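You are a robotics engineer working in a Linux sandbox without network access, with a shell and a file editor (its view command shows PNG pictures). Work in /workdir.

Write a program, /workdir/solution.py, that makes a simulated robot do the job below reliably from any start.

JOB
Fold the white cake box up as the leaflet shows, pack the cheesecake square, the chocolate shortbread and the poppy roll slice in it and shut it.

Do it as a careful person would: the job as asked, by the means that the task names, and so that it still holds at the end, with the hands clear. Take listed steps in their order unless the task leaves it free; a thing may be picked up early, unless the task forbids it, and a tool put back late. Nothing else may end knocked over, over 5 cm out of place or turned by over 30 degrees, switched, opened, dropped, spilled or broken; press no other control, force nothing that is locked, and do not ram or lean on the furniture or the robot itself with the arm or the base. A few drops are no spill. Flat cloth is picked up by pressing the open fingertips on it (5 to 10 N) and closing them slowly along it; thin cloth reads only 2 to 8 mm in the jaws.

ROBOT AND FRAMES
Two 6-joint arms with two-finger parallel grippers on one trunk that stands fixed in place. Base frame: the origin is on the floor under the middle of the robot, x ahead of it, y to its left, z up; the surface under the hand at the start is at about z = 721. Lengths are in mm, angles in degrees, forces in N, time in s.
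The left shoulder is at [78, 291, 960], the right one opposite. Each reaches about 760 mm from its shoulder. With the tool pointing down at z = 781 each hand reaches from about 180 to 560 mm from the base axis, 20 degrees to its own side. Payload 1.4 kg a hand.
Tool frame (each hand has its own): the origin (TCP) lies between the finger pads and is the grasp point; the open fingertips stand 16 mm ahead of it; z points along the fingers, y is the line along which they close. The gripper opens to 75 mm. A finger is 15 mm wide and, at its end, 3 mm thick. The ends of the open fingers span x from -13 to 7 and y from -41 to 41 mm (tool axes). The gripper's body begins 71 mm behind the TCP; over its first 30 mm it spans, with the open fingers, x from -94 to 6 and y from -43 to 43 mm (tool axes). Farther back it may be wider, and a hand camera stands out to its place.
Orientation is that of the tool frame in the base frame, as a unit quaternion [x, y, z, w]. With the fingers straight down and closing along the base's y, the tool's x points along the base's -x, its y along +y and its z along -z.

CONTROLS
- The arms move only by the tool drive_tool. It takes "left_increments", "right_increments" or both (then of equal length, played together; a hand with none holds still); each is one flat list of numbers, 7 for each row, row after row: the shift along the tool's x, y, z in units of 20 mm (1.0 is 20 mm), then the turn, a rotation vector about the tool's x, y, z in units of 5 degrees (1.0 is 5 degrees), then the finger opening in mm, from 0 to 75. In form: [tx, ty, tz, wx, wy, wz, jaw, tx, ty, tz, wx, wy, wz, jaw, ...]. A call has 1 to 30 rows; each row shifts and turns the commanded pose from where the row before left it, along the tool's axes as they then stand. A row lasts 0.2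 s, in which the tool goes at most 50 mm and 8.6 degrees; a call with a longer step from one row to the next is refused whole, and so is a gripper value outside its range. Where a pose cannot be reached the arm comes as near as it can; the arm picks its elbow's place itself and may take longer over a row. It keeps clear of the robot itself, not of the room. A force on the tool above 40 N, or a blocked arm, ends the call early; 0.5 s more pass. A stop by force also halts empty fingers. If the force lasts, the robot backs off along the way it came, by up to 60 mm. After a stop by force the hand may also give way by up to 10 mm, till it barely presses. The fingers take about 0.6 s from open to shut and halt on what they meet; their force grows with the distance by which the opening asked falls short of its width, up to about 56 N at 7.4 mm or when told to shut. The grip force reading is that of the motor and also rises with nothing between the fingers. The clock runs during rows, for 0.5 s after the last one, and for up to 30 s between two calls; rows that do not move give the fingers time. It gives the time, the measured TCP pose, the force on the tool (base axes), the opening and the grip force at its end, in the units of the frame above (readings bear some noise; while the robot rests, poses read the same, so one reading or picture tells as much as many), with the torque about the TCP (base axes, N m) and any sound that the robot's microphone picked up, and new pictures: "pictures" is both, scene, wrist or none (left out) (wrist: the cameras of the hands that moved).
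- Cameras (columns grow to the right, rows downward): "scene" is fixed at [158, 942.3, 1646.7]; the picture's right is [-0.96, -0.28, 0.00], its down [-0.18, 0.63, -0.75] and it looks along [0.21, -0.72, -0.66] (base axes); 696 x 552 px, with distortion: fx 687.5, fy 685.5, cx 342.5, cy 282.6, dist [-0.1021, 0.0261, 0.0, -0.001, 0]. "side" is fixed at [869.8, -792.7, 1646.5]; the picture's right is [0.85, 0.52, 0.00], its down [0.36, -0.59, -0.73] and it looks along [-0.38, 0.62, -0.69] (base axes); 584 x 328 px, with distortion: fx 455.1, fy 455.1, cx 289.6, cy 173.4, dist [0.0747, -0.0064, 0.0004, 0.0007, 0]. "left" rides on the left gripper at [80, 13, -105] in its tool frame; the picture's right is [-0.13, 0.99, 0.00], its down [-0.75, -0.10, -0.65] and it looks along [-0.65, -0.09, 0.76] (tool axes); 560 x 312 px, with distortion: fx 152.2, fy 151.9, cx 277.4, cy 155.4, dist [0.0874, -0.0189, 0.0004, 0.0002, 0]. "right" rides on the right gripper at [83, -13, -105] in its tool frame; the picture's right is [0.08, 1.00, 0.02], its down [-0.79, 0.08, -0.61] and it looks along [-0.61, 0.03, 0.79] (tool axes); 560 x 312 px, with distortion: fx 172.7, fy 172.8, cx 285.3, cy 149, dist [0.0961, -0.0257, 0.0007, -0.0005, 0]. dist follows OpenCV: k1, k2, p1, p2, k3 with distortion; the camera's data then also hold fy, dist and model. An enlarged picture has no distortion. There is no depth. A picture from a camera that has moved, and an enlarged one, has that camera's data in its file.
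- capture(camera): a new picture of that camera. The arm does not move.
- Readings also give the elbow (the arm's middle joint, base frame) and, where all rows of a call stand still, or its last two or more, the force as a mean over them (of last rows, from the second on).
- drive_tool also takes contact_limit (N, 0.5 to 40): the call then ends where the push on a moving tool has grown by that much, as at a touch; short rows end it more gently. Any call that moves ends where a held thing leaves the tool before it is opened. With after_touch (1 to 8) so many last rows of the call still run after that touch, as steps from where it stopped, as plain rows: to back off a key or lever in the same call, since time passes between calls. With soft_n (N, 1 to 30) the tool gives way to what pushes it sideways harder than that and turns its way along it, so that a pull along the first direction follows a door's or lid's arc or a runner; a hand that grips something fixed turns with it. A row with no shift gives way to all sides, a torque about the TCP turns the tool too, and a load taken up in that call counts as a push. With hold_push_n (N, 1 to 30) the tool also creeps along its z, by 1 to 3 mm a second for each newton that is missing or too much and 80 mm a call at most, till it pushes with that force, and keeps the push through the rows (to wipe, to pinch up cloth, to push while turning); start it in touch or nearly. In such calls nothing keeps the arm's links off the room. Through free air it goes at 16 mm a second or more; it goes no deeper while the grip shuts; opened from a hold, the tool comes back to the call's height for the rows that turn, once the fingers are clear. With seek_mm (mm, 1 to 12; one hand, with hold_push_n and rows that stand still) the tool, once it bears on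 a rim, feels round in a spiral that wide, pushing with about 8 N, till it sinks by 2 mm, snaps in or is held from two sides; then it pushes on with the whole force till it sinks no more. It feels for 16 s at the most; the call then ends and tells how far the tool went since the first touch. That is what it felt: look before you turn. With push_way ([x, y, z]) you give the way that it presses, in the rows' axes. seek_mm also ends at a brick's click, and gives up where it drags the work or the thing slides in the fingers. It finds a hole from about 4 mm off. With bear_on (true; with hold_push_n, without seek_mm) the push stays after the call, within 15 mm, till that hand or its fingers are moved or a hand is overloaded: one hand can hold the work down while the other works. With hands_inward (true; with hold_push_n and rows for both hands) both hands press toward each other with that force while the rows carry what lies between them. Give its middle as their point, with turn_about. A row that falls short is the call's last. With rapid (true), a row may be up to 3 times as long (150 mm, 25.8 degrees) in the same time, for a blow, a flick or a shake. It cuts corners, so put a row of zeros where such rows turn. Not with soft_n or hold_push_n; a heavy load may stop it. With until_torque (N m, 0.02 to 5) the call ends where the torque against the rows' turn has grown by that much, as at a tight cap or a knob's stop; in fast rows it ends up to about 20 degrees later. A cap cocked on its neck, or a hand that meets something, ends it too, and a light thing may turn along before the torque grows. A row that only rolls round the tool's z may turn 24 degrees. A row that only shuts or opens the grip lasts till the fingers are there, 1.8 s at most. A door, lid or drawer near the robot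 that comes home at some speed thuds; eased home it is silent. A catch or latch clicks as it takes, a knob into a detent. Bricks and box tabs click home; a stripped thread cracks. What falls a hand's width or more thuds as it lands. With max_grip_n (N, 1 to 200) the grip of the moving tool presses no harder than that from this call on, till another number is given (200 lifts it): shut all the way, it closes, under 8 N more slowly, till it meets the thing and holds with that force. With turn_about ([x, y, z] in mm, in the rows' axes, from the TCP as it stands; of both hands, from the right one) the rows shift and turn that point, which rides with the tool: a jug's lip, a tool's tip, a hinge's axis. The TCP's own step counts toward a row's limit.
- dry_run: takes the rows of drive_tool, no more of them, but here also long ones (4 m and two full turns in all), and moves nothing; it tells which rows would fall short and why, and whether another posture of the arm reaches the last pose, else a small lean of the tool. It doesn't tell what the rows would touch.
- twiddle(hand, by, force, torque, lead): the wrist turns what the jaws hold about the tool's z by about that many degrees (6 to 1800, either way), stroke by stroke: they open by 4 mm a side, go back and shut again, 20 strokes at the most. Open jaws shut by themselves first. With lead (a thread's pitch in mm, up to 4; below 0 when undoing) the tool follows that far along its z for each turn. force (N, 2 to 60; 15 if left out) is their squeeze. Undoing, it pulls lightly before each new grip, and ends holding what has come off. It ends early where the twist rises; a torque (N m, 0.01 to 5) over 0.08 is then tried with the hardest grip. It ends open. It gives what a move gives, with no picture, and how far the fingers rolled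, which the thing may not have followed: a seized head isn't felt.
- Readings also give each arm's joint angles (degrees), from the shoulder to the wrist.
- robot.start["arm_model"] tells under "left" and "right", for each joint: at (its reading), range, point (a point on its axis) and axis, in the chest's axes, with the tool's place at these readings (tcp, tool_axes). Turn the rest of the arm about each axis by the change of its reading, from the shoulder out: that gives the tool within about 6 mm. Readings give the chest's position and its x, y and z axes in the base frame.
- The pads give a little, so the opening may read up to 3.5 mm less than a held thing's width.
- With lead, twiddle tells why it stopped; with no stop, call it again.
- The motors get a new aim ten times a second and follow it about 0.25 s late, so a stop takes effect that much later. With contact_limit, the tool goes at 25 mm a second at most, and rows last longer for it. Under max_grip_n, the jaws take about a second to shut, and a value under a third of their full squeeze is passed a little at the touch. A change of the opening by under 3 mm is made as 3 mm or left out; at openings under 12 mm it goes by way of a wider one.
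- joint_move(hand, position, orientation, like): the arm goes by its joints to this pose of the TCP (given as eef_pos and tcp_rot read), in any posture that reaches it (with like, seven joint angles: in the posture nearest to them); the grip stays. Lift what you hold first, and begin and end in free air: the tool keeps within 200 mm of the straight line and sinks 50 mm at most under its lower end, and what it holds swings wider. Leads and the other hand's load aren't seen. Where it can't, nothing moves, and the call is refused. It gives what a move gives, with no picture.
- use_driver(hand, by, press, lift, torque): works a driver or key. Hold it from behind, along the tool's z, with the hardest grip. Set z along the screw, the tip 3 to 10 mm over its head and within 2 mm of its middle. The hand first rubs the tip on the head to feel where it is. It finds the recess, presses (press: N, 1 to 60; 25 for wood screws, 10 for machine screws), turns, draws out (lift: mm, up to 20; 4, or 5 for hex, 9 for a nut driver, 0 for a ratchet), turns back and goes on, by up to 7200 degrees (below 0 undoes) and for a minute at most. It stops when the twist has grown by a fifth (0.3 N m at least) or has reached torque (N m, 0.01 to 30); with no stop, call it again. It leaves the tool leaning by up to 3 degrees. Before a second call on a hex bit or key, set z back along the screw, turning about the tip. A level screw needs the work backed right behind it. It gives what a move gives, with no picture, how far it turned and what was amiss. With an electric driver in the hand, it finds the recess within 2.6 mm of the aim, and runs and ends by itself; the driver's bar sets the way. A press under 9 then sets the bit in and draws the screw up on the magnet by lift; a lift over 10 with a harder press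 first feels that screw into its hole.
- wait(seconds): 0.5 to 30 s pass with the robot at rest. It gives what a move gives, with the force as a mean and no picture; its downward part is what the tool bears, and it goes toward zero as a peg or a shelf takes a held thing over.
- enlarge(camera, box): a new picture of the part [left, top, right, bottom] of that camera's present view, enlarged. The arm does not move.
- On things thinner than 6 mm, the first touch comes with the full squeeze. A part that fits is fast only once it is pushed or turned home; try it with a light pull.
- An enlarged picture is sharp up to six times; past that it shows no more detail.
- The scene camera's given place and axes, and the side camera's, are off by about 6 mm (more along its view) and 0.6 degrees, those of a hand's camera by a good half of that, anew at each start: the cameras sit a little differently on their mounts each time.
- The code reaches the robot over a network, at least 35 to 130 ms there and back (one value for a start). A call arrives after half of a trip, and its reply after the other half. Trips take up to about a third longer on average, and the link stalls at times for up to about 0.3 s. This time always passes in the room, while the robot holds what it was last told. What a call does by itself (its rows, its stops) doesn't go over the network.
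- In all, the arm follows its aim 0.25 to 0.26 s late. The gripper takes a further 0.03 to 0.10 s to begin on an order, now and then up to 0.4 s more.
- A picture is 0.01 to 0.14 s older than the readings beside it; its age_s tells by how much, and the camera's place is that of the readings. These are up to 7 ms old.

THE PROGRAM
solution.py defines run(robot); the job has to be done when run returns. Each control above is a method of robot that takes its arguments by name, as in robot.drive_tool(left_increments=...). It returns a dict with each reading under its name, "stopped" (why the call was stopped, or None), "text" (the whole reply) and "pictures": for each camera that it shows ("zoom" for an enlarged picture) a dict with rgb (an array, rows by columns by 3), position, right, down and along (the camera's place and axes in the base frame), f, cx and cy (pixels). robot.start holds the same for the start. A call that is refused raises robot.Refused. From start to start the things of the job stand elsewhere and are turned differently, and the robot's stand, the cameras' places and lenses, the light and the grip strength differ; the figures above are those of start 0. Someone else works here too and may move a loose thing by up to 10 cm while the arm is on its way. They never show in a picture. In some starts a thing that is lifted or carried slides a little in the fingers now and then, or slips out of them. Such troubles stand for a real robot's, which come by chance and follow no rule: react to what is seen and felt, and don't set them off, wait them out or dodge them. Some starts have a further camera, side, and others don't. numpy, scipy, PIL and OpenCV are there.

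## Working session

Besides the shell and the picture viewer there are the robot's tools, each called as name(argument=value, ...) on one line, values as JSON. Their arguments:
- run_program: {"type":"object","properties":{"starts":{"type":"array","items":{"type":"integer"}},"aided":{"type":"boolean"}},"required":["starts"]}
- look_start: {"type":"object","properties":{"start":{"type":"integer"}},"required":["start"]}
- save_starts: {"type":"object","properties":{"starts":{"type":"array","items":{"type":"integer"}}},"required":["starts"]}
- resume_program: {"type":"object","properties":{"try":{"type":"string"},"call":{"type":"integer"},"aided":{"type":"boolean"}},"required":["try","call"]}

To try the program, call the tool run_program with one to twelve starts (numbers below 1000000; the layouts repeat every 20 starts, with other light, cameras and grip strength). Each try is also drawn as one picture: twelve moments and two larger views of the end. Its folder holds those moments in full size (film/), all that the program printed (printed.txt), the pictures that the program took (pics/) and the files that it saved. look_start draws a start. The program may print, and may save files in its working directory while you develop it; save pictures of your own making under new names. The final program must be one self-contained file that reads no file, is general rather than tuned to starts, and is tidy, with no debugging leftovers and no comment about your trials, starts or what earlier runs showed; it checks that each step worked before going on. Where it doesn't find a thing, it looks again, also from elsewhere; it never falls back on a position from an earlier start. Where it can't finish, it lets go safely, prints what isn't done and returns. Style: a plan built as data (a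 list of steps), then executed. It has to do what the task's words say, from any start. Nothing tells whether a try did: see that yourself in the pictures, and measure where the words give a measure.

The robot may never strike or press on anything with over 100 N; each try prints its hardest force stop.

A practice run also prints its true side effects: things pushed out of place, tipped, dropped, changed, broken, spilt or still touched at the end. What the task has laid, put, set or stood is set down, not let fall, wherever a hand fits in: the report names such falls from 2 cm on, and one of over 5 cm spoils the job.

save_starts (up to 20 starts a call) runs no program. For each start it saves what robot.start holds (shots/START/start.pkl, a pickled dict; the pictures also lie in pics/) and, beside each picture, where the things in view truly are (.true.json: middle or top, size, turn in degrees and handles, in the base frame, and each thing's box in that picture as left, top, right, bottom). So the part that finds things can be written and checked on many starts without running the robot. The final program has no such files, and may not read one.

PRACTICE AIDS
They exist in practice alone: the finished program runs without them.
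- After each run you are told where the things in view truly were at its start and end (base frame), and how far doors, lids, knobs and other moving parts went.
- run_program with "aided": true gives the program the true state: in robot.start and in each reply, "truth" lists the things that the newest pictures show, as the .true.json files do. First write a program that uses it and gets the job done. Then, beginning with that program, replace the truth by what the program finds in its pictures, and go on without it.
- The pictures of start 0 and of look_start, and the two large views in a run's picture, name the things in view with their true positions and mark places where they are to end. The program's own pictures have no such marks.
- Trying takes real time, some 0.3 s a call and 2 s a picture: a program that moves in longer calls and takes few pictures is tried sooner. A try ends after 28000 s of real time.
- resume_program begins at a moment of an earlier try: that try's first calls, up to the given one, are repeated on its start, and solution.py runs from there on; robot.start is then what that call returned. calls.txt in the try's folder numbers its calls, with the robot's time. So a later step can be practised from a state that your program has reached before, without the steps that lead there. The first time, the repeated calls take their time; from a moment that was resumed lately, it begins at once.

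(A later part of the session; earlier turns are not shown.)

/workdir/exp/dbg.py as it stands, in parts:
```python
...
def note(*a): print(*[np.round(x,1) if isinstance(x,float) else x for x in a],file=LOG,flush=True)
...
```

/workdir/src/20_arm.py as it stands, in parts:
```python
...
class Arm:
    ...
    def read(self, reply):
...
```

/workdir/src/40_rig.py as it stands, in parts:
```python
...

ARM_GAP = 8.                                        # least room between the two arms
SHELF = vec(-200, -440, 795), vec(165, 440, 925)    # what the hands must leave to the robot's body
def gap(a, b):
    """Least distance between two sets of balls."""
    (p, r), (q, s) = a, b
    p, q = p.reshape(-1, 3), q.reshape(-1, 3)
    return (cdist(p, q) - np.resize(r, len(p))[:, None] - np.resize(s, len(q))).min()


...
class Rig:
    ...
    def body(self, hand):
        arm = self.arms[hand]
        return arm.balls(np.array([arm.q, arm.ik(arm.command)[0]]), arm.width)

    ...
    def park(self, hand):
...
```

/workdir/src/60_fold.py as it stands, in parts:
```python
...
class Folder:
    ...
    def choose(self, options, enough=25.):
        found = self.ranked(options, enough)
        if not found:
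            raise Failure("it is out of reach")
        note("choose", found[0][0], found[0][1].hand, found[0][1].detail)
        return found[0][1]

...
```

resume_program(try="runs/026_start12", call=115, aided=true)

```text
start 12: the program crashed; ended at 233 s after 16 calls; force stops 0; side effects: none; picture: runs/032_start12/film.png
truly, at the start (base frame, mm): white cake box middle [369.0, 17.0, 722.0], turned 175.0 degrees; cheesecake square middle [599.0, 23.0, 734.0], turned -178.0 degrees; white cake box inside top [369.0, 16.0, 723.0], turned 175.0 degrees; chocolate shortbread middle [590.0, 114.0, 732.0], turned -84.0 degrees; poppy roll slice middle [575.0, -102.0, 732.0], turned -52.0 degrees; white cake box front wall middle [379.0, 132.0, 722.0], turned to -0.0 degrees (shut 90.0, open 0.0); white cake box wall top middle [381.0, 161.0, 722.0], turned to -0.0 degrees (shut 90.0, open 0.0); white cake box lid middle [350.0, -210.0, 722.0], turned to 0.0 degrees (shut 90.0, open 0.0); white cake box inner wall middle [384.0, 188.0, 722.0], turned to -0.0 degrees (shut 90.0, open 0.0); white cake box back wall middle [359.0, -98.0, 722.0], turned to -0.0 degrees (shut 90.0, open 0.0); white cake box right front ear middle [268.0, 142.0, 722.0], turned to -0.0 degrees (shut 90.0, open 0.0); white cake box left lid wing middle [452.0, -222.0, 722.0], turned to 0.0 degrees (shut 90.0, open 0.0); white cake box right lid wing middle [247.0, -205.0, 722.0], turned to 0.0 degrees (shut 90.0, open 0.0); white cake box left front ear middle [490.0, 124.0, 722.0], turned to -0.0 degrees (shut 90.0, open 0.0); white cake box left back ear middle [471.0, -107.0, 722.0], turned to 0.0 degrees (shut 90.0, open 0.0); white cake box right back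 ear middle [248.0, -88.0, 722.0], turned to 0.0 degrees (shut 90.0, open 0.0)
truly, at the end (base frame, mm): white cake box middle [378.0, 135.0, 722.0], turned 176.0 degrees; cheesecake square middle [599.0, 23.0, 734.0], turned -178.0 degrees; white cake box inside top [377.0, 134.0, 723.0], turned 176.0 degrees; chocolate shortbread middle [590.0, 114.0, 732.0], turned -84.0 degrees; poppy roll slice middle [575.0, -102.0, 732.0], turned -52.0 degrees; white cake box right side middle [283.0, 142.0, 746.0], turned to 70.8 degrees (shut 90.0, open 0.0); white cake box left front ear middle [480.0, 244.0, 746.0], turned to 0.0 degrees (shut 90.0, open 0.0); white cake box left side middle [471.0, 128.0, 747.0], turned to 72.6 degrees (shut 90.0, open 0.0); white cake box right back ear middle [274.0, 28.0, 746.0], turned to -0.9 degrees (shut 90.0, open 0.0); white cake box right front ear middle [292.0, 259.0, 746.0], turned to -0.0 degrees (shut 90.0, open 0.0); white cake box front wall middle [386.0, 251.0, 722.0], turned to 0.4 degrees (shut 90.0, open 0.0); white cake box wall top middle [388.0, 279.0, 722.0], turned to -0.0 degrees (shut 90.0, open 0.0); white cake box back wall middle [369.0, 20.0, 722.0], turned to -0.3 degrees (shut 90.0, open 0.0); white cake box inner wall middle [391.0, 307.0, 722.0], turned to -0.0 degrees (shut 90.0, open 0.0); white cake box left back ear middle [462.0, 14.0, 746.0], turned to 0.1 degrees (shut 90.0, open 0.0); white cake box right lid wing middle [257.0, -88.0, 722.0], turned to 0.0 degrees (shut 90.0, open 0.0)
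truly, parts that move: white cake box front wall turns from 90 (shut) to 0 (open) degrees: -0 at the start, -0 to 0.4 on the way, 0.4 at the end; white cake box wall top turns from 90 (shut) to 0 (open) degrees: -0 at the start, -0 to -0 on the way, -0 at the end; white cake box lid turns from 90 (shut) to 0 (open) degrees: 0 at the start, 0 to 0 on the way, 0 at the end; white cake box inner wall turns from 90 (shut) to 0 (open) degrees: -0 at the start, -0 to -0 on the way, -0 at the end; white cake box back wall turns from 90 (shut) to 0 (open) degrees: -0 at the start, -0.5 to -0 on the way, -0.3 at the end; white cake box right front ear turns from 90 (shut) to 0 (open) degrees: -0 at the start, -0 to -0 on the way, -0 at the end; white cake box left lid wing turns from 90 (shut) to 0 (open) degrees: 0 at the start, 0 to 0 on the way, 0 at the end; white cake box right lid wing turns from 90 (shut) to 0 (open) degrees: 0 at the start, 0 to 0 on the way, 0 at the end
Traceback (most recent call last):
  File "solution.py", line 964, in run
    try: body(*setup(robot,robot.start['time']>0))
         ~~~~^^^^^^^^^^^^^^^^^^^^^^^^^^^^^^^^^^^^^
  File "solution.py", line 979, in body
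    F.overfold(ENDS[g]+' side',12); fake(F,**{'s'+'.FN'[g]:88}); eyes.look()
    ~~~~~~~~~~^^^^^^^^^^^^^^^^^^^^
  File "solution.py", line 758, in overfold
    rig.travel(hand, raised(first.pose, 40), 40)
    ~~~~~~~~~~^^^^^^^^^^^^^^^^^^^^^^^^^^^^^^^^^^
  File "solution.py", line 555, in travel
    return self.play({hand: ways + [Way(goal, arm.jaw if jaw is None else jaw, FREE)] * 2})
           ~~~~~~~~~^^^^^^^^^^^^^^^^^^^^^^^^^^^^^^^^^^^^^^^^^^^^^^^^^^^^^^^^^^^^^^^^^^^^^^^
  File "solution.py", line 434, in play
    raise Failure(why)
<run_path>.Failure: a pose was out of reach
```

```bash
cd /workdir && ./lg 46
```

```text
look #4 box[401,83,722]y-9t0 sN=72 beN=-1 sF=73 
choose 15.0 right ('near side', -15, 0, 1)
look #13 box[378,135,722]y-4t0 sN=71 beN=-1 sF=73 
choose 25.0 left (-50, 1, 0)
  #14 l[94 62 86] e[-3 12 8] w39.6  {'left hand out of reach, approached as far as the arm can': 'row 16 (row 16: the arm would meet the other arm; short by 13.0 mm and 3
```

```bash
cd /workdir && python3 - <<'E'
s=open('src/40_rig.py').read()
s=s.replace("ARM_GAP = 8.  ","ARM_GAP = 18. ")
open('src/40_rig.py','w').write(s)
s=open('src/60_fold.py').read()
s=s.replace('''        note("choose", found[0][0], found[0][1].hand, found[0][1].detail)
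        return found[0][1]''','''        merit, option, balls = found[0]
        note("choose", merit, option.hand, option.detail)
        other = self.rig.other(option.hand)
        if gap(balls, self.rig.body(other)) < 3 * ARM_GAP:
            self.rig.park(other)
        return option''')
open('src/60_fold.py','w').write(s)
E
./mk f3; python3 mock.py
```

```text
calls 92 sim 171 cpu 1
```

resume_program(try="runs/026_start12", call=115, aided=true)

```text
start 12: the program ran to its end; ended at 395 s after 94 calls; force stops 0; side effects: none; picture: runs/033_start12/film.png
truly, at the start (base frame, mm): white cake box middle [369.0, 17.0, 722.0], turned 175.0 degrees; cheesecake square middle [599.0, 23.0, 734.0], turned -178.0 degrees; white cake box inside top [369.0, 16.0, 723.0], turned 175.0 degrees; chocolate shortbread middle [590.0, 114.0, 732.0], turned -84.0 degrees; poppy roll slice middle [575.0, -102.0, 732.0], turned -52.0 degrees; white cake box front wall middle [379.0, 132.0, 722.0], turned to -0.0 degrees (shut 90.0, open 0.0); white cake box wall top middle [381.0, 161.0, 722.0], turned to -0.0 degrees (shut 90.0, open 0.0); white cake box lid middle [350.0, -210.0, 722.0], turned to 0.0 degrees (shut 90.0, open 0.0); white cake box inner wall middle [384.0, 188.0, 722.0], turned to -0.0 degrees (shut 90.0, open 0.0); white cake box back wall middle [359.0, -98.0, 722.0], turned to -0.0 degrees (shut 90.0, open 0.0); white cake box right front ear middle [268.0, 142.0, 722.0], turned to -0.0 degrees (shut 90.0, open 0.0); white cake box left lid wing middle [452.0, -222.0, 722.0], turned to 0.0 degrees (shut 90.0, open 0.0); white cake box right lid wing middle [247.0, -205.0, 722.0], turned to 0.0 degrees (shut 90.0, open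 0.0); white cake box left front ear middle [490.0, 124.0, 722.0], turned to -0.0 degrees (shut 90.0, open 0.0); white cake box left back ear middle [471.0, -107.0, 722.0], turned to 0.0 degrees (shut 90.0, open 0.0); white cake box right back ear middle [248.0, -88.0, 722.0], turned to 0.0 degrees (shut 90.0, open 0.0)
truly, at the end (base frame, mm): white cake box middle [378.0, 134.0, 722.0], turned 178.0 degrees; cheesecake square middle [599.0, 23.0, 734.0], turned -178.0 degrees; white cake box inside top [378.0, 133.0, 723.0], turned 178.0 degrees; chocolate shortbread middle [590.0, 114.0, 732.0], turned -84.0 degrees; poppy roll slice middle [575.0, -102.0, 732.0], turned -52.0 degrees; white cake box inner wall middle [382.0, 234.0, 782.0], turned to 35.6 degrees (shut 90.0, open 0.0); white cake box right back ear middle [285.0, 22.0, 747.0], turned to -5.5 degrees (shut 90.0, open 0.0); white cake box wall top middle [383.0, 255.0, 764.0], turned to 56.4 degrees (shut 90.0, open 0.0); white cake box front wall middle [382.0, 240.0, 742.0], turned to 51.1 degrees (shut 90.0, open 0.0); white cake box right front ear middle [324.0, 224.0, 748.0], turned to 88.7 degrees (shut 90.0, open 0.0); white cake box left front ear middle [438.0, 220.0, 747.0], turned to 88.5 degrees (shut 90.0, open 0.0); white cake box right side middle [292.0, 137.0, 748.0], turned to 88.1 degrees (shut 90.0, open 0.0); white cake box back wall middle [374.0, 18.0, 722.0], turned to 0.0 degrees (shut 90.0, open 0.0); white cake box left side middle [464.0, 131.0, 748.0], turned to 90.0 degrees (shut 90.0, open 0.0); white cake box right lid wing middle [267.0, -94.0, 722.0], turned to 0.4 degrees (shut 90.0, open 0.0); white cake box lid middle [371.0, -94.0, 722.0], turned to -0.0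 degrees (shut 90.0, open 0.0)
truly, parts that move: white cake box front wall turns from 90 (shut) to 0 (open) degrees: -0 at the start, -0 to 90.5 on the way, 51.1 at the end; white cake box wall top turns from 90 (shut) to 0 (open) degrees: -0 at the start, -0 to 102.1 on the way, 56.4 at the end; white cake box lid turns from 90 (shut) to 0 (open) degrees: 0 at the start, -0.2 to 1.5 on the way, -0 at the end; white cake box inner wall turns from 90 (shut) to 0 (open) degrees: -0 at the start, -0 to 67.6 on the way, 35.6 at the end; white cake box back wall turns from 90 (shut) to 0 (open) degrees: -0 at the start, -1.9 to 0.3 on the way, 0 at the end; white cake box right front ear turns from 90 (shut) to 0 (open) degrees: -0 at the start, -19.4 to 151.8 on the way, 88.7 at the end; white cake box left lid wing turns from 90 (shut) to 0 (open) degrees: 0 at the start, 0 to 0.3 on the way, 0.3 at the end; white cake box right lid wing turns from 90 (shut) to 0 (open) degrees: 0 at the start, 0 to 0.4 on the way, 0.4 at the end
```

```bash
cd /workdir && ./lg 46
```

```text
look #4 box[401,83,722]y-9t0 sN=72 beN=-1 sF=73 
choose 15.0 right ('near side', -15, 0, 1)
look #13 box[378,136,722]y-4t0 sN=71 beN=-1 sF=72 
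choose 25.0 left (-50, 1, 0)
look #23 box[378,133,722]y-4t0 sF=90 feF=-9 beF=-9 sN=70 beN=-1 
choose 19.8 left (0, 1, 24)
look #33 box[378,133,722]y-4t0 sN=88 feN=-5 beN=-6 sF=89 feF=-9 beF=-9 
pair 25.0 [('left', (0, -1, 0)), ('right', ((0, -180), 140, 0))]
look #47 box[378,133,722]y-4t0 feF=88 lid=1 bw=-1 sF=87 beF=-9 beN=-6 
pair 25.0 [('left', (1, -1, 20)), ('right', ((0, -115), 240, -45))]
look #61 box[375,134,722]y-3t0 feN=89 bw=0 beN=-6 beF=-9 sN=88 feF=88 lid=0 sF=87 
pair 25.0 [('left', (180, -15)), ('right', ('near side', -30, -70, 1))]
  #62 r[-88 -69 74] e[2 1 1] w44.0  
  #63 r[-87 -68 19] e[-0 2 1] w44.0  
  #64 r[-87 -69 18] e[0 1 0] w1.1 g53 box[380,137,722]y-2t0 sN=86  
  #65 l[7 213 61] e[1 2 0] w0.0 g41  
  #66 l[8 213 5] e[3 2 2] w0.0 g40  
  #67 r[-89 -74 48] e[-2 -4 -5] w1.1 g53 box[375,131,737]y-2t8 sN=78 fw=1  
  #68 l[10 196 -0] e[0 11 1] w0.0 g41  
  #69 r[-88 -71 19] e[-1 -1 1] w1.1 g53 box[378,135,722]y-2t0 iw=2 wt=2 sN=86 fw=5  
  #70 r[-87 -68 20] e[-0 2 2] w1.1 g53 fw=4  
  #71 l[12 191 18] e[2 12 -7] w0.0 g40 box[378,134,722]y-2t0 iw=6 wt=6 fw=10 feN=88  
  #72 l[14 175 48] e[4 12 -5] w0.0 g41 box[379,133,722]y-2t0 iw=13 wt=14 fw=20  
  #73 l[9 154 67] e[3 7 -5] w30.1 box[379,133,723]y-2t1 iw=7 wt=8 sN=87 fw=52  
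  #74 l[9 129 71] e[3 7 -4] w56.1 box[379,133,722]y-2t0 iw=6 wt=7 fw=77 sN=86  
  #75 r[-88 -69 19] e[-2 2 2] w1.1 g53 box[379,134,722]y-2t0 wt=6 sN=91 feN=89  
  #76 l[7 92 59] e[2 13 -5] w49.7 box[379,133,722]y-2t0 wt=34 iw=13 fw=90 feF=91 feN=90  
  #78 l[9 78 46] e[3 6 -0] w49.7 wt=76 iw=12 feF=94 sF=88  
  #80 l[8 76 33] e[3 2 2] w41.8 wt=102 iw=13 feF=92 sF=91  
  #82 l[9 78 26] e[3 -1 4] w28.6 iw=38 feF=91  
  #84 l[9 83 25] e[3 0 6] w14.5 g14 wt=101 iw=61 feF=90  
  #86 l[9 84 24] e[3 -4 7] w13.2 g44 wt=96 iw=67 sF=90  
  #88 l[9 84 24] e[3 -4 7] w13.2 g44 iw=68  
  #89 l[9 83 25] e[3 -4 8] w30.4 wt=94 iw=56 fw=89  
  #90 l[2 86 84] e[-4 -2 -3] w30.1 box[378,134,722]y-2t0 iw=36 wt=56 fw=51 feN=89 feF=88  
  #91 r[-86 -71 19] e[-0 0 1] w1.1 g53  
  #92 r[-88 -73 14] e[-1 -3 -4] w44.4 sN=88  
  #93 r[-90 -72 69] e[-0 -2 -4] w44.4  
look #94 box[378,134,722]y-2t0 iw=36 beN=-6 wt=56 fw=51 feN=89 feF=88 sN=88 sF=90 
```

```bash
cd /workdir && ls && wc -l src/* exp/*.py
```

```text
__pycache__
cal1.py
cal2.py
exp
fing.py
ident.py
ident2.py
last
lg
log.txt
mk
mock.py
mont.py
mos.py
off.py
old
pics
probe.pkl
rec.pkl
runs
shots
solution.py
src
start0
summ.py
t.py
topmap.py
  107 src/10_geom.py
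  183 src/20_arm.py
   81 src/30_box.py
  195 src/40_rig.py
  339 src/60_fold.py
   44 exp/dbg.py
   21 exp/e1.py
   12 exp/e10.py
   15 exp/e2.py
   24 exp/e3.py
   26 exp/e4.py
   27 exp/e5.py
   32 exp/e6.py
   45 exp/e7.py
   48 exp/e8.py
   31 exp/e9.py
   16 exp/f1.py
    4 exp/f2.py
   10 exp/f3.py
   22 exp/grip.py
  108 exp/lib0.py
   51 exp/p1.py
   28 exp/phys.py
   69 exp/vis0.py
 1538 total
```

```bash
cd /workdir && cat src/10_geom.py src/20_arm.py src/30_box.py
```

```text
from collections import namedtuple
from itertools import product

import cv2
import numpy as np
from scipy.spatial import cKDTree
from scipy.spatial.distance import cdist
from scipy.spatial.transform import Rotation

HANDS = ("left", "right")
X, Y, Z = np.eye(3)


# ---------------------------------------------------------------- geometry

def vec(*a):
    return np.array(a, float)


def unit(v):
    v = np.asarray(v, float)
    return v / (np.linalg.norm(v) or 1.)


def skew(a):
    return np.array([[0, -a[2], a[1]], [a[2], 0, -a[0]], [-a[1], a[0], 0]])


def rot(axis, deg):
    k, t = skew(unit(axis)), np.radians(deg)
    return np.eye(3) + np.sin(t) * k + (1 - np.cos(t)) * k @ k


def spin(axis, angles):
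    """Rotation matrices about one unit axis for an array of angles in radians."""
    k, t = skew(axis), np.asarray(angles)[..., None, None]
    return np.eye(3) + np.sin(t) * k + (1 - np.cos(t)) * (k @ k)


def rotvec(R):
    w = vec(R[2, 1] - R[1, 2], R[0, 2] - R[2, 0], R[1, 0] - R[0, 1]) / 2
    s, c = np.linalg.norm(w), (np.trace(R) - 1) / 2
    if c < -0.99:
        return Rotation.from_matrix(R).as_rotvec()
    return w if s < 1e-9 else w * np.arctan2(s, c) / s


def turn(w):
    """Rotation matrix of a rotation vector in radians."""
    size = np.linalg.norm(w)
    return np.eye(3) if size < 1e-12 else rot(w, np.degrees(size))


def pose(p, R=np.eye(3)):
    T = np.eye(4)
    T[:3, :3], T[:3, 3] = R, p
    return T


def inv(T):
    return pose(-T[:3, :3].T @ T[:3, 3], T[:3, :3].T)


def apply(T, p):
    return np.asarray(p, float) @ T[:3, :3].T + T[:3, 3]


def about(point, R):
    return pose(point - R @ point, R)


def twist(x, centre):
    """Shift x[:3] (mm) and turn x[3:] (degrees) about a centre."""
    return pose(x[:3]) @ about(centre, turn(np.radians(x[3:])))


def blend(A, B, s):
    w = rotvec(B[:3, :3] @ A[:3, :3].T)
    return pose(A[:3, 3] + s * (B[:3, 3] - A[:3, 3]), turn(s * w) @ A[:3, :3])


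def apart(A, B):
    """Distance (mm) and angle (degrees) between two poses."""
    return (np.linalg.norm(A[:3, 3] - B[:3, 3]),
            np.degrees(np.linalg.norm(rotvec(B[:3, :3] @ A[:3, :3].T))))


def sind(deg):
    return np.sin(np.radians(deg))


def cosd(deg):
    return np.cos(np.radians(deg))


def heading(v):
    return np.degrees(np.arctan2(v[1], v[0]))


def wrap(deg, period=360):
    return (deg + period / 2) % period - period / 2


class Failure(Exception):
    """A step that cannot be carried out."""


# ---------------------------------------------------------------- arms

TIP = vec(0, 0, 16)                                 # middle of the shut fingertips
JOINTS = [0, 1, 3, 4, 5, 6]                         # the readings hold one dummy joint
SQUARE = np.radians([0, 0, 90, 0, 90, 0])           # upper arm upright, the rest level
STIFFNESS = vec(80, 80, 80, 10, 10, 10)             # N m / rad
STICTION = np.radians([.29, .66, .48, .46, .53, .44])
BACKLASH = np.radians(.18)
LINK_MASS = vec(0, 1.3, .9, .46, .35, .6)
FREE = np.zeros(6)                                  # no push

# Balls (x, y, z, radius) that fill the gripper with its camera, and one finger.
HAND_BALLS = np.array([(x, y, -80, 19) for x in (-5, -42, -79) for y in (-33, 0, 33)] + [
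    (-44, 0, -110, 36), (-44, 0, -140, 34), (-44, 0, -170, 38),
    (25, 0, -92, 16), (55, 0, -104, 18), (90, 0, -118, 28)], float)
FINGER_BALLS = np.array([(0, 1, 9, 7), (-3, 2, -2, 9), (-18, 2, -8, 8), (-4, 4, -20, 10),
                         (-32, 4, -25, 10), (-8, 8, -48, 14), (-38, 8, -48, 14),
                         (-66, 8, -54, 14)], float)

Way = namedtuple("Way", "pose jaw push", defaults=[FREE])


def downward(azimuth, pitch=0.):
    """Fingers down, tool x toward an azimuth, the tips swung that way by a pitch."""
    return rot(Z, azimuth) @ rot(X, 180) @ rot(Y, pitch)


def placed(point, R, at=TIP):
    """The tool pose that has a point of the tool at a point in space."""
    return pose(np.asarray(point, float) - R @ np.asarray(at, float), R)


def wrench(T, *pushes):
    """Force and moment about the fingertips of (tool point, force) pairs."""
    return sum(np.r_[f, np.cross(T[:3, :3] @ (np.asarray(p) - TIP), f)] for p, f in pushes)


class Arm:
    """Kinematics of one arm, with the errors between its readings and the truth."""

    # joint offsets (deg), camera shift (mm) and turn (deg), sag of joints 2 to 5 (deg / N m)
    PRIOR = np.r_[np.zeros(12), .09, .04, .35, .3]
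    SPREAD = np.r_[1, 1, 1, 2, 2, 3.5, 3, 3, 3, .4, .4, .4, .05, .05, .25, .5]

    def __init__(self, start, name):
        model = start["arm_model"][name]
        self.name = name
        self.side = 1 if name == "left" else -1
        self.low, self.high = np.radians(np.array(model["range"])[JOINTS]).T
        self.q = np.radians(np.array(model["at"])[JOINTS])
        T, p = pose(start["chest position"]), []
        for i, angle in zip(JOINTS, np.degrees(SQUARE - self.q)):
            p.append(apply(T, model["point"][i]))
            T = T @ about(np.array(model["point"][i]), rot(model["axis"][i], angle))
        wrist = vec(p[4][0], p[5][1], p[5][2])
        self.foot = vec(p[0][0], p[0][1], p[1][2])
        self.bones = np.diff([self.foot, p[1], p[2], p[3], wrist, apply(T, model["tcp"])], axis=0)
        self.bones[:, 1] = 0
        self.errors = self.PRIOR.copy()
        self.way = np.zeros(6)
        self.read(start)
        self.jaw = min(self.width, 75.)
        self.restart(self.reading)

    def restart(self, command):
        """Take a pose as the one that the motors are aiming at."""
        self.command = command
        self.q_goal = self.ik(command)[0]
        self.trim, self.lead = np.zeros((2, 6))
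        self.push = FREE

    def read(self, reply):
        self.reading = pose(reply[self.name + "_eef_pos"],
                            Rotation.from_quat(reply[self.name + "_tcp_rot"]).as_matrix())
        q = np.radians(np.array(reply[self.name + "_joint angles"])[JOINTS])
        T, J = self.jacobian(q)
        q = q + np.linalg.pinv(J[:3]) @ (self.reading[:3, 3] - T[:3, 3])
        self.way = np.clip(self.way + (q - self.q) / BACKLASH, -1, 1)
        self.q = q
        self.width = reply[self.name + "_width"]
        self.grip = reply[self.name + "_grasp_force"]

    def links(self, q):
        """Tool pose, and a point and the axis of each joint; q may be a stack."""
        d = np.moveaxis(q - SQUARE, -1, 0)
        axes = (-self.side * Z, Y, Y, Y, self.side * Z, -self.side * X)
        bones = (*self.bones[:4], np.zeros(3), self.bones[4])
        R, p = np.eye(3), np.broadcast_to(self.foot, q.shape[:-1] + (3,))
        points, lines = [], []
        for axis, bone, angle in zip(axes, bones, d):
            R = R @ spin(axis, angle)
            points.append(p)
            lines.append(R @ axis)
            p = p + R @ bone
        T = np.zeros(q.shape[:-1] + (4, 4))
        T[..., :3, :3], T[..., :3, 3], T[..., 3, 3] = R @ spin(Y, np.pi / 2), p, 1
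        return T, np.stack(points, -2), np.stack(lines, -2)

    def fk(self, q):
        return self.links(q)[0]

    def ik(self, T):
        """Joint angles for a pose or a stack of them, and the degrees left to a limit."""
        T = np.asarray(T)
        R = T[..., :3, :3] @ spin(Y, -np.pi / 2)
        w = T[..., :3, 3] - R @ self.bones[4] - self.foot
        swing = np.arctan2(w[..., 1], w[..., 0])
        M = spin(Z, -swing) @ R
        dip = (np.arctan2(-M[..., 2, 0], M[..., 0, 0]) + np.pi / 2) % (2 * np.pi) - np.pi / 2
        shoulder, upper, fore, neck = self.bones[:4, 0] - 1j * self.bones[:4, 2]
        span = np.hypot(w[..., 0], w[..., 1]) - 1j * w[..., 2] - shoulder - neck * np.exp(1j * dip)
        cosine = (abs(span) ** 2 - abs(upper) ** 2 - abs(fore) ** 2) / abs(2 * upper * fore)
        elbow = np.arccos(np.clip(cosine, -1, .99)) - np.angle(fore / upper)
        lift = np.angle(span / (upper + fore * np.exp(1j * elbow)))
        q = SQUARE + np.stack([-self.side * swing, lift, elbow, dip - lift - elbow,
                               self.side * np.arcsin(np.clip(M[..., 1, 0], -1, 1)),
                               self.side * np.arctan2(M[..., 1, 2], M[..., 1, 1])], -1)
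        spare = np.degrees(np.minimum(q - self.low, self.high - q)).min(-1)
        return q, np.minimum(spare, (abs(upper) + abs(fore) - abs(span)) / 2.5)

    def spare(self, poses):
        return self.ik(poses)[1].min()

    def jacobian(self, q, at=np.zeros(3)):
        T, points, axes = self.links(q)
        return T, np.r_[np.cross(axes, apply(T, at) - points).T, axes.T]

    def weight(self, q):
        """Torque of gravity at each joint."""
        T, p, axes = self.links(q)
        centres = np.array([p[0], *(p[1:4] + p[2:5]) / 2, *apply(T, [[-44, 0, -131], [-40, 0, -90]])])
        mass = np.cumsum(LINK_MASS[::-1])[::-1]
        lever = np.cumsum((LINK_MASS[:, None] * centres)[::-1], 0)[::-1] - mass[:, None] * p
        return 9.81e-3 * (lever[:, 0] * axes[:, 1] - lever[:, 1] * axes[:, 0])

    def bend(self, q, way=0., errors=None, push=FREE):
        """True joint angles less the read ones."""
        errors = self.errors if errors is None else errors
        load = self.weight(q)
        sag = np.r_[0, errors[12:16], 0] * load
        if push.any():
            torque = self.jacobian(q, TIP)[1].T @ push / 1000
            load, sag = load - torque, sag - vec(.04, .04, .04, .2, .2, .2) * torque
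        return np.radians(errors[:6] + sag) + BACKLASH * np.clip(load / .05 - way, -1, 1)

    @property
    def pose(self):
        """Where the tool truly is."""
        return self.fk(self.q + self.bend(self.q, self.way, push=self.push))

    @property
    def goal(self):
        """Where the tool was last sent."""
        return self.fk(self.q_goal + self.bend(self.q_goal, push=self.push))

    def balls(self, q, jaw):
        """Centres and radii of balls that fill fingers, hand and arm; q may be a stack."""
        T, p, axes = self.links(q)
        finger = FINGER_BALLS + [0, jaw / 2, 0, 0]
        hand = np.r_[finger, finger * [1, -1, 1, 1], HAND_BALLS]
        centres = hand[:, :3] @ np.swapaxes(T[..., :3, :3], -1, -2) + T[..., None, :3, 3]
        shoulder, elbow, neck, wrist = (p[..., i:i + 1, :] for i in (1, 2, 3, 4))
        crook = elbow + .24 * np.cross(neck - elbow, axes[..., 2:3, :])
        s = np.linspace(0, 1, 6)[:, None]
        return (np.concatenate([centres, wrist + 48 * self.side * axes[..., 4:5, :],
                                crook + s * (neck - crook), elbow + s[:4] * (shoulder - elbow)], -2),
                np.r_[hand[:, 3], 38, [40] * 6, [45] * 4])

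    def aim(self, way):
        """The commanded pose that takes the hand to a true pose, where it gives a push."""
        q, spare = self.ik(way.pose)
        if spare < 0:
            note("out of reach", self.name, float(spare), np.degrees(q))
        q = np.clip(q, self.low, self.high)
        q = q - self.bend(q - self.bend(q), push=way.push)
        self.lead = np.clip(self.lead + (q - self.q_goal) / np.radians(.15), -1, 1)
        self.q_goal, self.push, self.jaw = q, way.push, float(np.clip(way.jaw, 0, 75))
        give = self.jacobian(q, TIP)[1].T @ way.push / 1000 / STIFFNESS
        aim = np.clip(q + give + self.trim + .85 * STICTION * self.lead,
                      self.low + [.03, .03, .33, .03, .03, .03], self.high - .03)
        return self.fk(aim)


# ---------------------------------------------------------------- the box

Panel = namedtuple("Panel", "parent hinge axis outline")
CARD = 1.6                                          # thickness
WALL = 52.                                          # height of the walls
ENDS = {1: "far", -1: "near"}


def cut_blank():
    """The blank in its own frame: x across, y toward the front wall, z out of the base."""
    def both(*half):
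        return [*half, *((-x, y) for x, y in half[::-1])]

    parts = {
        "base": (None, (0, 0), X, both((86, -89.6), (86, 89.6))),
        "front wall": ("base", (0, 89.6), X, both((86.8, 89.6), (86.8, 141.7))),
        "wall top": ("front wall", (0, 141.7), X, both((83.7, 141.7), (83.7, 146.4))),
        "inner wall": ("wall top", (0, 146.4), X, both(
            (83.6, 146.4), (80.8, 196.6), (66, 196.6), (64, 198.6), (31.5, 198.6), (29.5, 196.6))),
        "back wall": ("base", (0, -89.6), -X, both((86, -141.6), (86, -89.6))),
        "lid": ("back wall", (0, -141.6), -X, both((82.7, -313.6), (82.7, -141.6))),
        "flap": ("lid", (0, -313.6), -X, both((66.7, -358.6), (78.5, -313.6)))}
    for g, end in ENDS.items():
        def mirrored(*points):
            return [(g * x, y) for x, y in points][::g]

        parts[end + " side"] = ("base", (86 * g, 0), -g * Y, mirrored(
            (86, -87.1), (138, -87.1), (138, 87.2), (86, 87.2)))
        parts[end + " front ear"] = (end + " side", (112 * g, 87.2), X, mirrored(
            (88, 87.2), (136.5, 87.2), (136.5, 127), (126.7, 146.6), (88, 146.6)))
        parts[end + " back ear"] = (end + " side", (112 * g, -87.1), -X, mirrored(
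            (88, -144), (126.7, -144), (136.5, -124.4), (136.5, -87.1), (88, -87.1)))
        parts[end + " wing"] = ("lid", (82.6 * g, -228), -g * Y, mirrored(
            (82.6, -309), (127.5, -292), (127.5, -196), (119, -178), (110, -164.5),
            (100.5, -154.5), (91.5, -148.5), (82.6, -146.8)))
    return {name: Panel(parent, vec(*hinge, 0), axis, np.array([(*p, 0) for p in outline], float))
            for name, (parent, hinge, axis, outline) in parts.items()}


def fill(outline, step):
    """Points spread over a flat outline and along its rim."""
    shape = np.float32(outline[:, :2])
    low, high = shape.min(0), shape.max(0)
    grid = product(*(np.arange(a + step / 2, b, step) for a, b in zip(low, high)))
    inner = [(x, y, 0) for x, y in grid if cv2.pointPolygonTest(shape, (float(x), float(y)), False) > 0]
    rim = [np.linspace(a, b, int(np.linalg.norm(b - a) / step) + 1, endpoint=False)
           for a, b in zip(outline, np.roll(outline, -1, 0))]
    return np.vstack(rim + inner)


PANELS = cut_blank()
SPECKS = {name: fill(panel.outline, 12) for name, panel in PANELS.items()}


class Box:
    """Where the box is and how far each crease is folded (degrees)."""

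    def __init__(self, T, folds=None):
        self.T = T
        self.folds = dict.fromkeys(PANELS, 0.) if folds is None else dict(folds)

    def folded(self, folds):
        return Box(self.T, {**self.folds, **folds})

    def moved(self, T):
        return Box(T, self.folds)

    def frame(self, name):
        """What takes a panel from the flat blank to its place in the room."""
        panel = PANELS[name]
        if panel.parent is None:
            return self.T
        return self.frame(panel.parent) @ about(panel.hinge, rot(panel.axis, self.folds[name]))

    def at(self, name, x, y, z=0.):
        return apply(self.frame(name), [x, y, z])

    def cloud(self):
        return np.vstack([apply(self.frame(name), SPECKS[name]) for name in PANELS])
```

```bash
cd /workdir && cat src/40_rig.py
```

```text
# ---------------------------------------------------------------- moving

ARM_GAP = 18.                                       # least room between the two arms
SHELF = vec(-200, -440, 795), vec(165, 440, 925)    # what the hands must leave to the robot's body


def gap(a, b):
    """Least distance between two sets of balls."""
    (p, r), (q, s) = a, b
    p, q = p.reshape(-1, 3), q.reshape(-1, 3)
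    return (cdist(p, q) - np.resize(r, len(p))[:, None] - np.resize(s, len(q))).min()


def raised(T, height):
    return pose(height * Z) @ T


def backed(T, distance):
    return T @ pose(-distance * Z)


class Rig:
    """Moves the two arms by true poses."""

    def __init__(self, robot):
        self.robot = robot
        self.reply = robot.start
        self.arms = {h: Arm(robot.start, h) for h in HANDS}
        self.table = 0.
        self.clutter = cKDTree(np.zeros((1, 3)))

    def other(self, hand):
        return HANDS[hand == "left"]

    def take(self, reply):
        self.reply = reply
        for arm in self.arms.values():
            arm.read(reply)

    def wait(self, seconds):
        self.take(self.robot.wait(seconds=seconds))

    def play(self, paths, **options):
        """Drive {hand: [Way, ...]}, about one entry a row."""
        rows = {h: [] for h in paths}
        for i in range(max(map(len, paths.values()))):
            aims = {h: self.arms[h].aim(p[min(i, len(p) - 1)]) for h, p in paths.items()}
            n = 1 + int(max(max(apart(self.arms[h].command, T) / vec(45, 8)) for h, T in aims.items()))
            for h, T in aims.items():
                arm = self.arms[h]
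                stops = [blend(arm.command, T, k / n) for k in range(n + 1)]
                for A, B in zip(stops, stops[1:]):
                    step = inv(A) @ B
                    rows[h].append([*step[:3, 3] / 20, *np.degrees(rotvec(step[:3, :3])) / 5, arm.jaw])
                arm.command = T
        for i in range(0, max(map(len, rows.values())), 30):
            self.take(self.robot.drive_tool(**options, **{
                h + "_increments": [float(x) for r in rows[h][i:i + 30] for x in r] for h in rows}))
            trace(self, paths)
            if self.reply["stopped"] or any("out of reach" in key for key in self.reply):
                why = self.reply["stopped"] or "a pose was out of reach"
                self.withdraw()
                raise Failure(why)

    def anchor(self, hand, T):
        """Make sure of the pose that the motors aim at, since rows only add to it."""
        self.take(self.robot.joint_move(hand=hand, position=T[:3, 3].tolist(),
                                        orientation=Rotation.from_matrix(T[:3, :3]).as_quat().tolist()))

    def withdraw(self):
        """Let go of everything and rise, whatever the motors were aiming at."""
        for hand, arm in self.arms.items():
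            T = arm.reading
            for shift in ([0, 0, 0], [10, 0, 10], [25, 15 * arm.side, 25]):
                try:
                    self.anchor(hand, pose(shift) @ T)
                    break
                except self.robot.Refused:
                    continue
            arm.restart(pose(shift) @ T)

    def line(self, hand, *goals, jaw=None, push=FREE, step=20., swing=5., after=None):
        """Rows along straight lines through the goals; the push changes gradually."""
        arm = self.arms[hand]
        at, opening, now = after or Way(arm.goal, arm.jaw, arm.push)
        poses, rows = [], []
        for goal in goals:
            n = 1 + int(max(apart(at, goal) / vec(step, swing)))
            poses += [blend(at, goal, (k + 1) / n) for k in range(n)]
            at = goal
        while poses or np.linalg.norm(push - now) > 1e-6:
            now = push + (now - push) * max(0, 1 - 3 / (np.linalg.norm((push - now)[:3]) + 1e-9))
            rows.append(Way(poses.pop(0) if poses else at, opening if jaw is None else jaw, now))
        return rows

    def move(self, hand, *goals, **how):
        return self.play({hand: self.line(hand, *goals, **how)})

    def follow(self, hand, *knots, step=8., swing=4.):
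        """Go through some ways, with pose and opening changing together."""
        arm = self.arms[hand]
        rows = []
        for a, b in zip((Way(arm.goal, arm.jaw, arm.push), *knots), knots):
            n = 1 + int(max(*apart(a.pose, b.pose) / vec(step, swing), abs(b.jaw - a.jaw) / 14))
            rows += [Way(blend(a.pose, b.pose, s), a.jaw + s * (b.jaw - a.jaw), a.push + s * (b.push - a.push))
                     for s in np.arange(1, n + 1) / n]
        self.play({hand: rows})

    def jaws(self, hand, opening, **options):
        arm = self.arms[hand]
        rows = 2 + int(abs(opening - arm.width) / 25)
        return self.play({hand: [Way(arm.goal, opening, arm.push)] * rows}, **options)

    def settle(self, hand, tolerance=1.5, tries=2):
        """Take out what friction has left of the way to the goal."""
        arm = self.arms[hand]
        for _ in range(tries):
            if np.linalg.norm(apply(arm.pose, TIP) - apply(arm.goal, TIP)) < tolerance:
                break
            e = arm.q_goal + arm.bend(arm.q_goal) - arm.q - arm.bend(arm.q, arm.way)
            matters = np.abs(e) * np.linalg.norm(arm.jacobian(arm.q, TIP)[1][:3], axis=0) > .6
            arm.trim = arm.trim + np.where(matters, e, 0)
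            arm.lead = np.where(matters & (e * arm.lead < 0), .6 * np.sign(e), arm.lead)
            self.play({hand: [Way(arm.goal, arm.jaw, arm.push)]})
        arm.trim = np.zeros(6)

    def sweep(self, hand, poses, jaw):
        """The balls of an arm at each of some poses."""
        arm = self.arms[hand]
        return arm.balls(arm.ik(poses)[0], jaw)

    def body(self, hand):
        arm = self.arms[hand]
        return arm.balls(np.array([arm.q, arm.ik(arm.command)[0]]), arm.width)

    def shelf_gap(self, balls):
        p, r = balls
        return (np.linalg.norm(p - np.clip(p, *SHELF), axis=-1) - r).min()

    def room_gap(self, balls):
        p, r = balls
        return (np.minimum(self.clutter.query(p, distance_upper_bound=120)[0], p[..., 2] - self.table) - r).min()

    def route(self, hand, goal):
        """Joint angles along a free way to a pose, or None."""
        arm, beside = self.arms[hand], self.body(self.other(hand))

        def room(q):
            balls = arm.balls(q, max(arm.width, arm.jaw))
            return vec(gap(balls, beside), self.shelf_gap(balls), self.room_gap(balls))

        def through(poses):
            knots, spare = arm.ik([here, *poses, goal])
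            if poses and spare[1:-1].min() < 6:
                return None
            q = np.vstack([np.linspace(a, b, 2 + int(np.abs((b - a) / np.radians([2, 2, 2, 3, 3, 4])).max()))[1:]
                           for a, b in zip(knots, knots[1:])])
            return q if (room(q) >= needed).all() else None

        here = arm.goal
        needed = np.minimum(room(arm.ik([here, goal])[0]) - 2, vec(ARM_GAP + 15, 15, 22))
        random = np.random.default_rng(0)
        tries = [[]] + [[raised(T, max(0, top - T[2, 3])) for T in (here, goal)]
                        for top in max(here[2, 3], goal[2, 3]) + vec(0, 30, 60, 100, 150)]
        for k in range(240):
            shift = random.normal(size=3) * (20 + k / 3) + vec(0, arm.side * k / 3, 40)
            via = pose(shift) @ blend(here, goal, random.uniform())
            tries.append([[via], [raised(here, 50), via, raised(goal, 50)],
                          [pose(shift) @ here, pose(shift) @ goal]][k % 3])
        return next((q for q in map(through, tries) if q is not None), None)

    def travel(self, hand, goal, jaw=None):
        """Go through free air; the other arm makes room where it has to."""
        arm = self.arms[hand]
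        if gap(self.sweep(hand, [goal], 75), self.body(self.other(hand))) < ARM_GAP - 5:
            self.park(self.other(hand))
        q = self.route(hand, goal)
        if q is None and not self.arms[self.other(hand)].push.any():
            self.park(self.other(hand))
            q = self.route(hand, goal)
        if q is None:
            raise Failure(f"the {hand} hand has no free way")
        ways = [Way(T, arm.jaw, FREE) for T in arm.fk(q[1::2])]
        return self.play({hand: ways + [Way(goal, arm.jaw if jaw is None else jaw, FREE)] * 2})

    def park(self, hand):
        arm = self.arms[hand]
        for x, y, z in ((200, 40, 190), (180, 0, 230), (160, 90, 200)):
            goal = placed(vec(*arm.foot[:2], self.table) + [x, arm.side * y, z], downward(180, -10))
            q = self.route(hand, goal)
            if q is not None:
                return self.play({hand: [Way(T, arm.jaw, FREE) for T in (*arm.fk(q[1::2]), goal)]})
        raise Failure(f"the {hand} hand cannot get out of the way")
```

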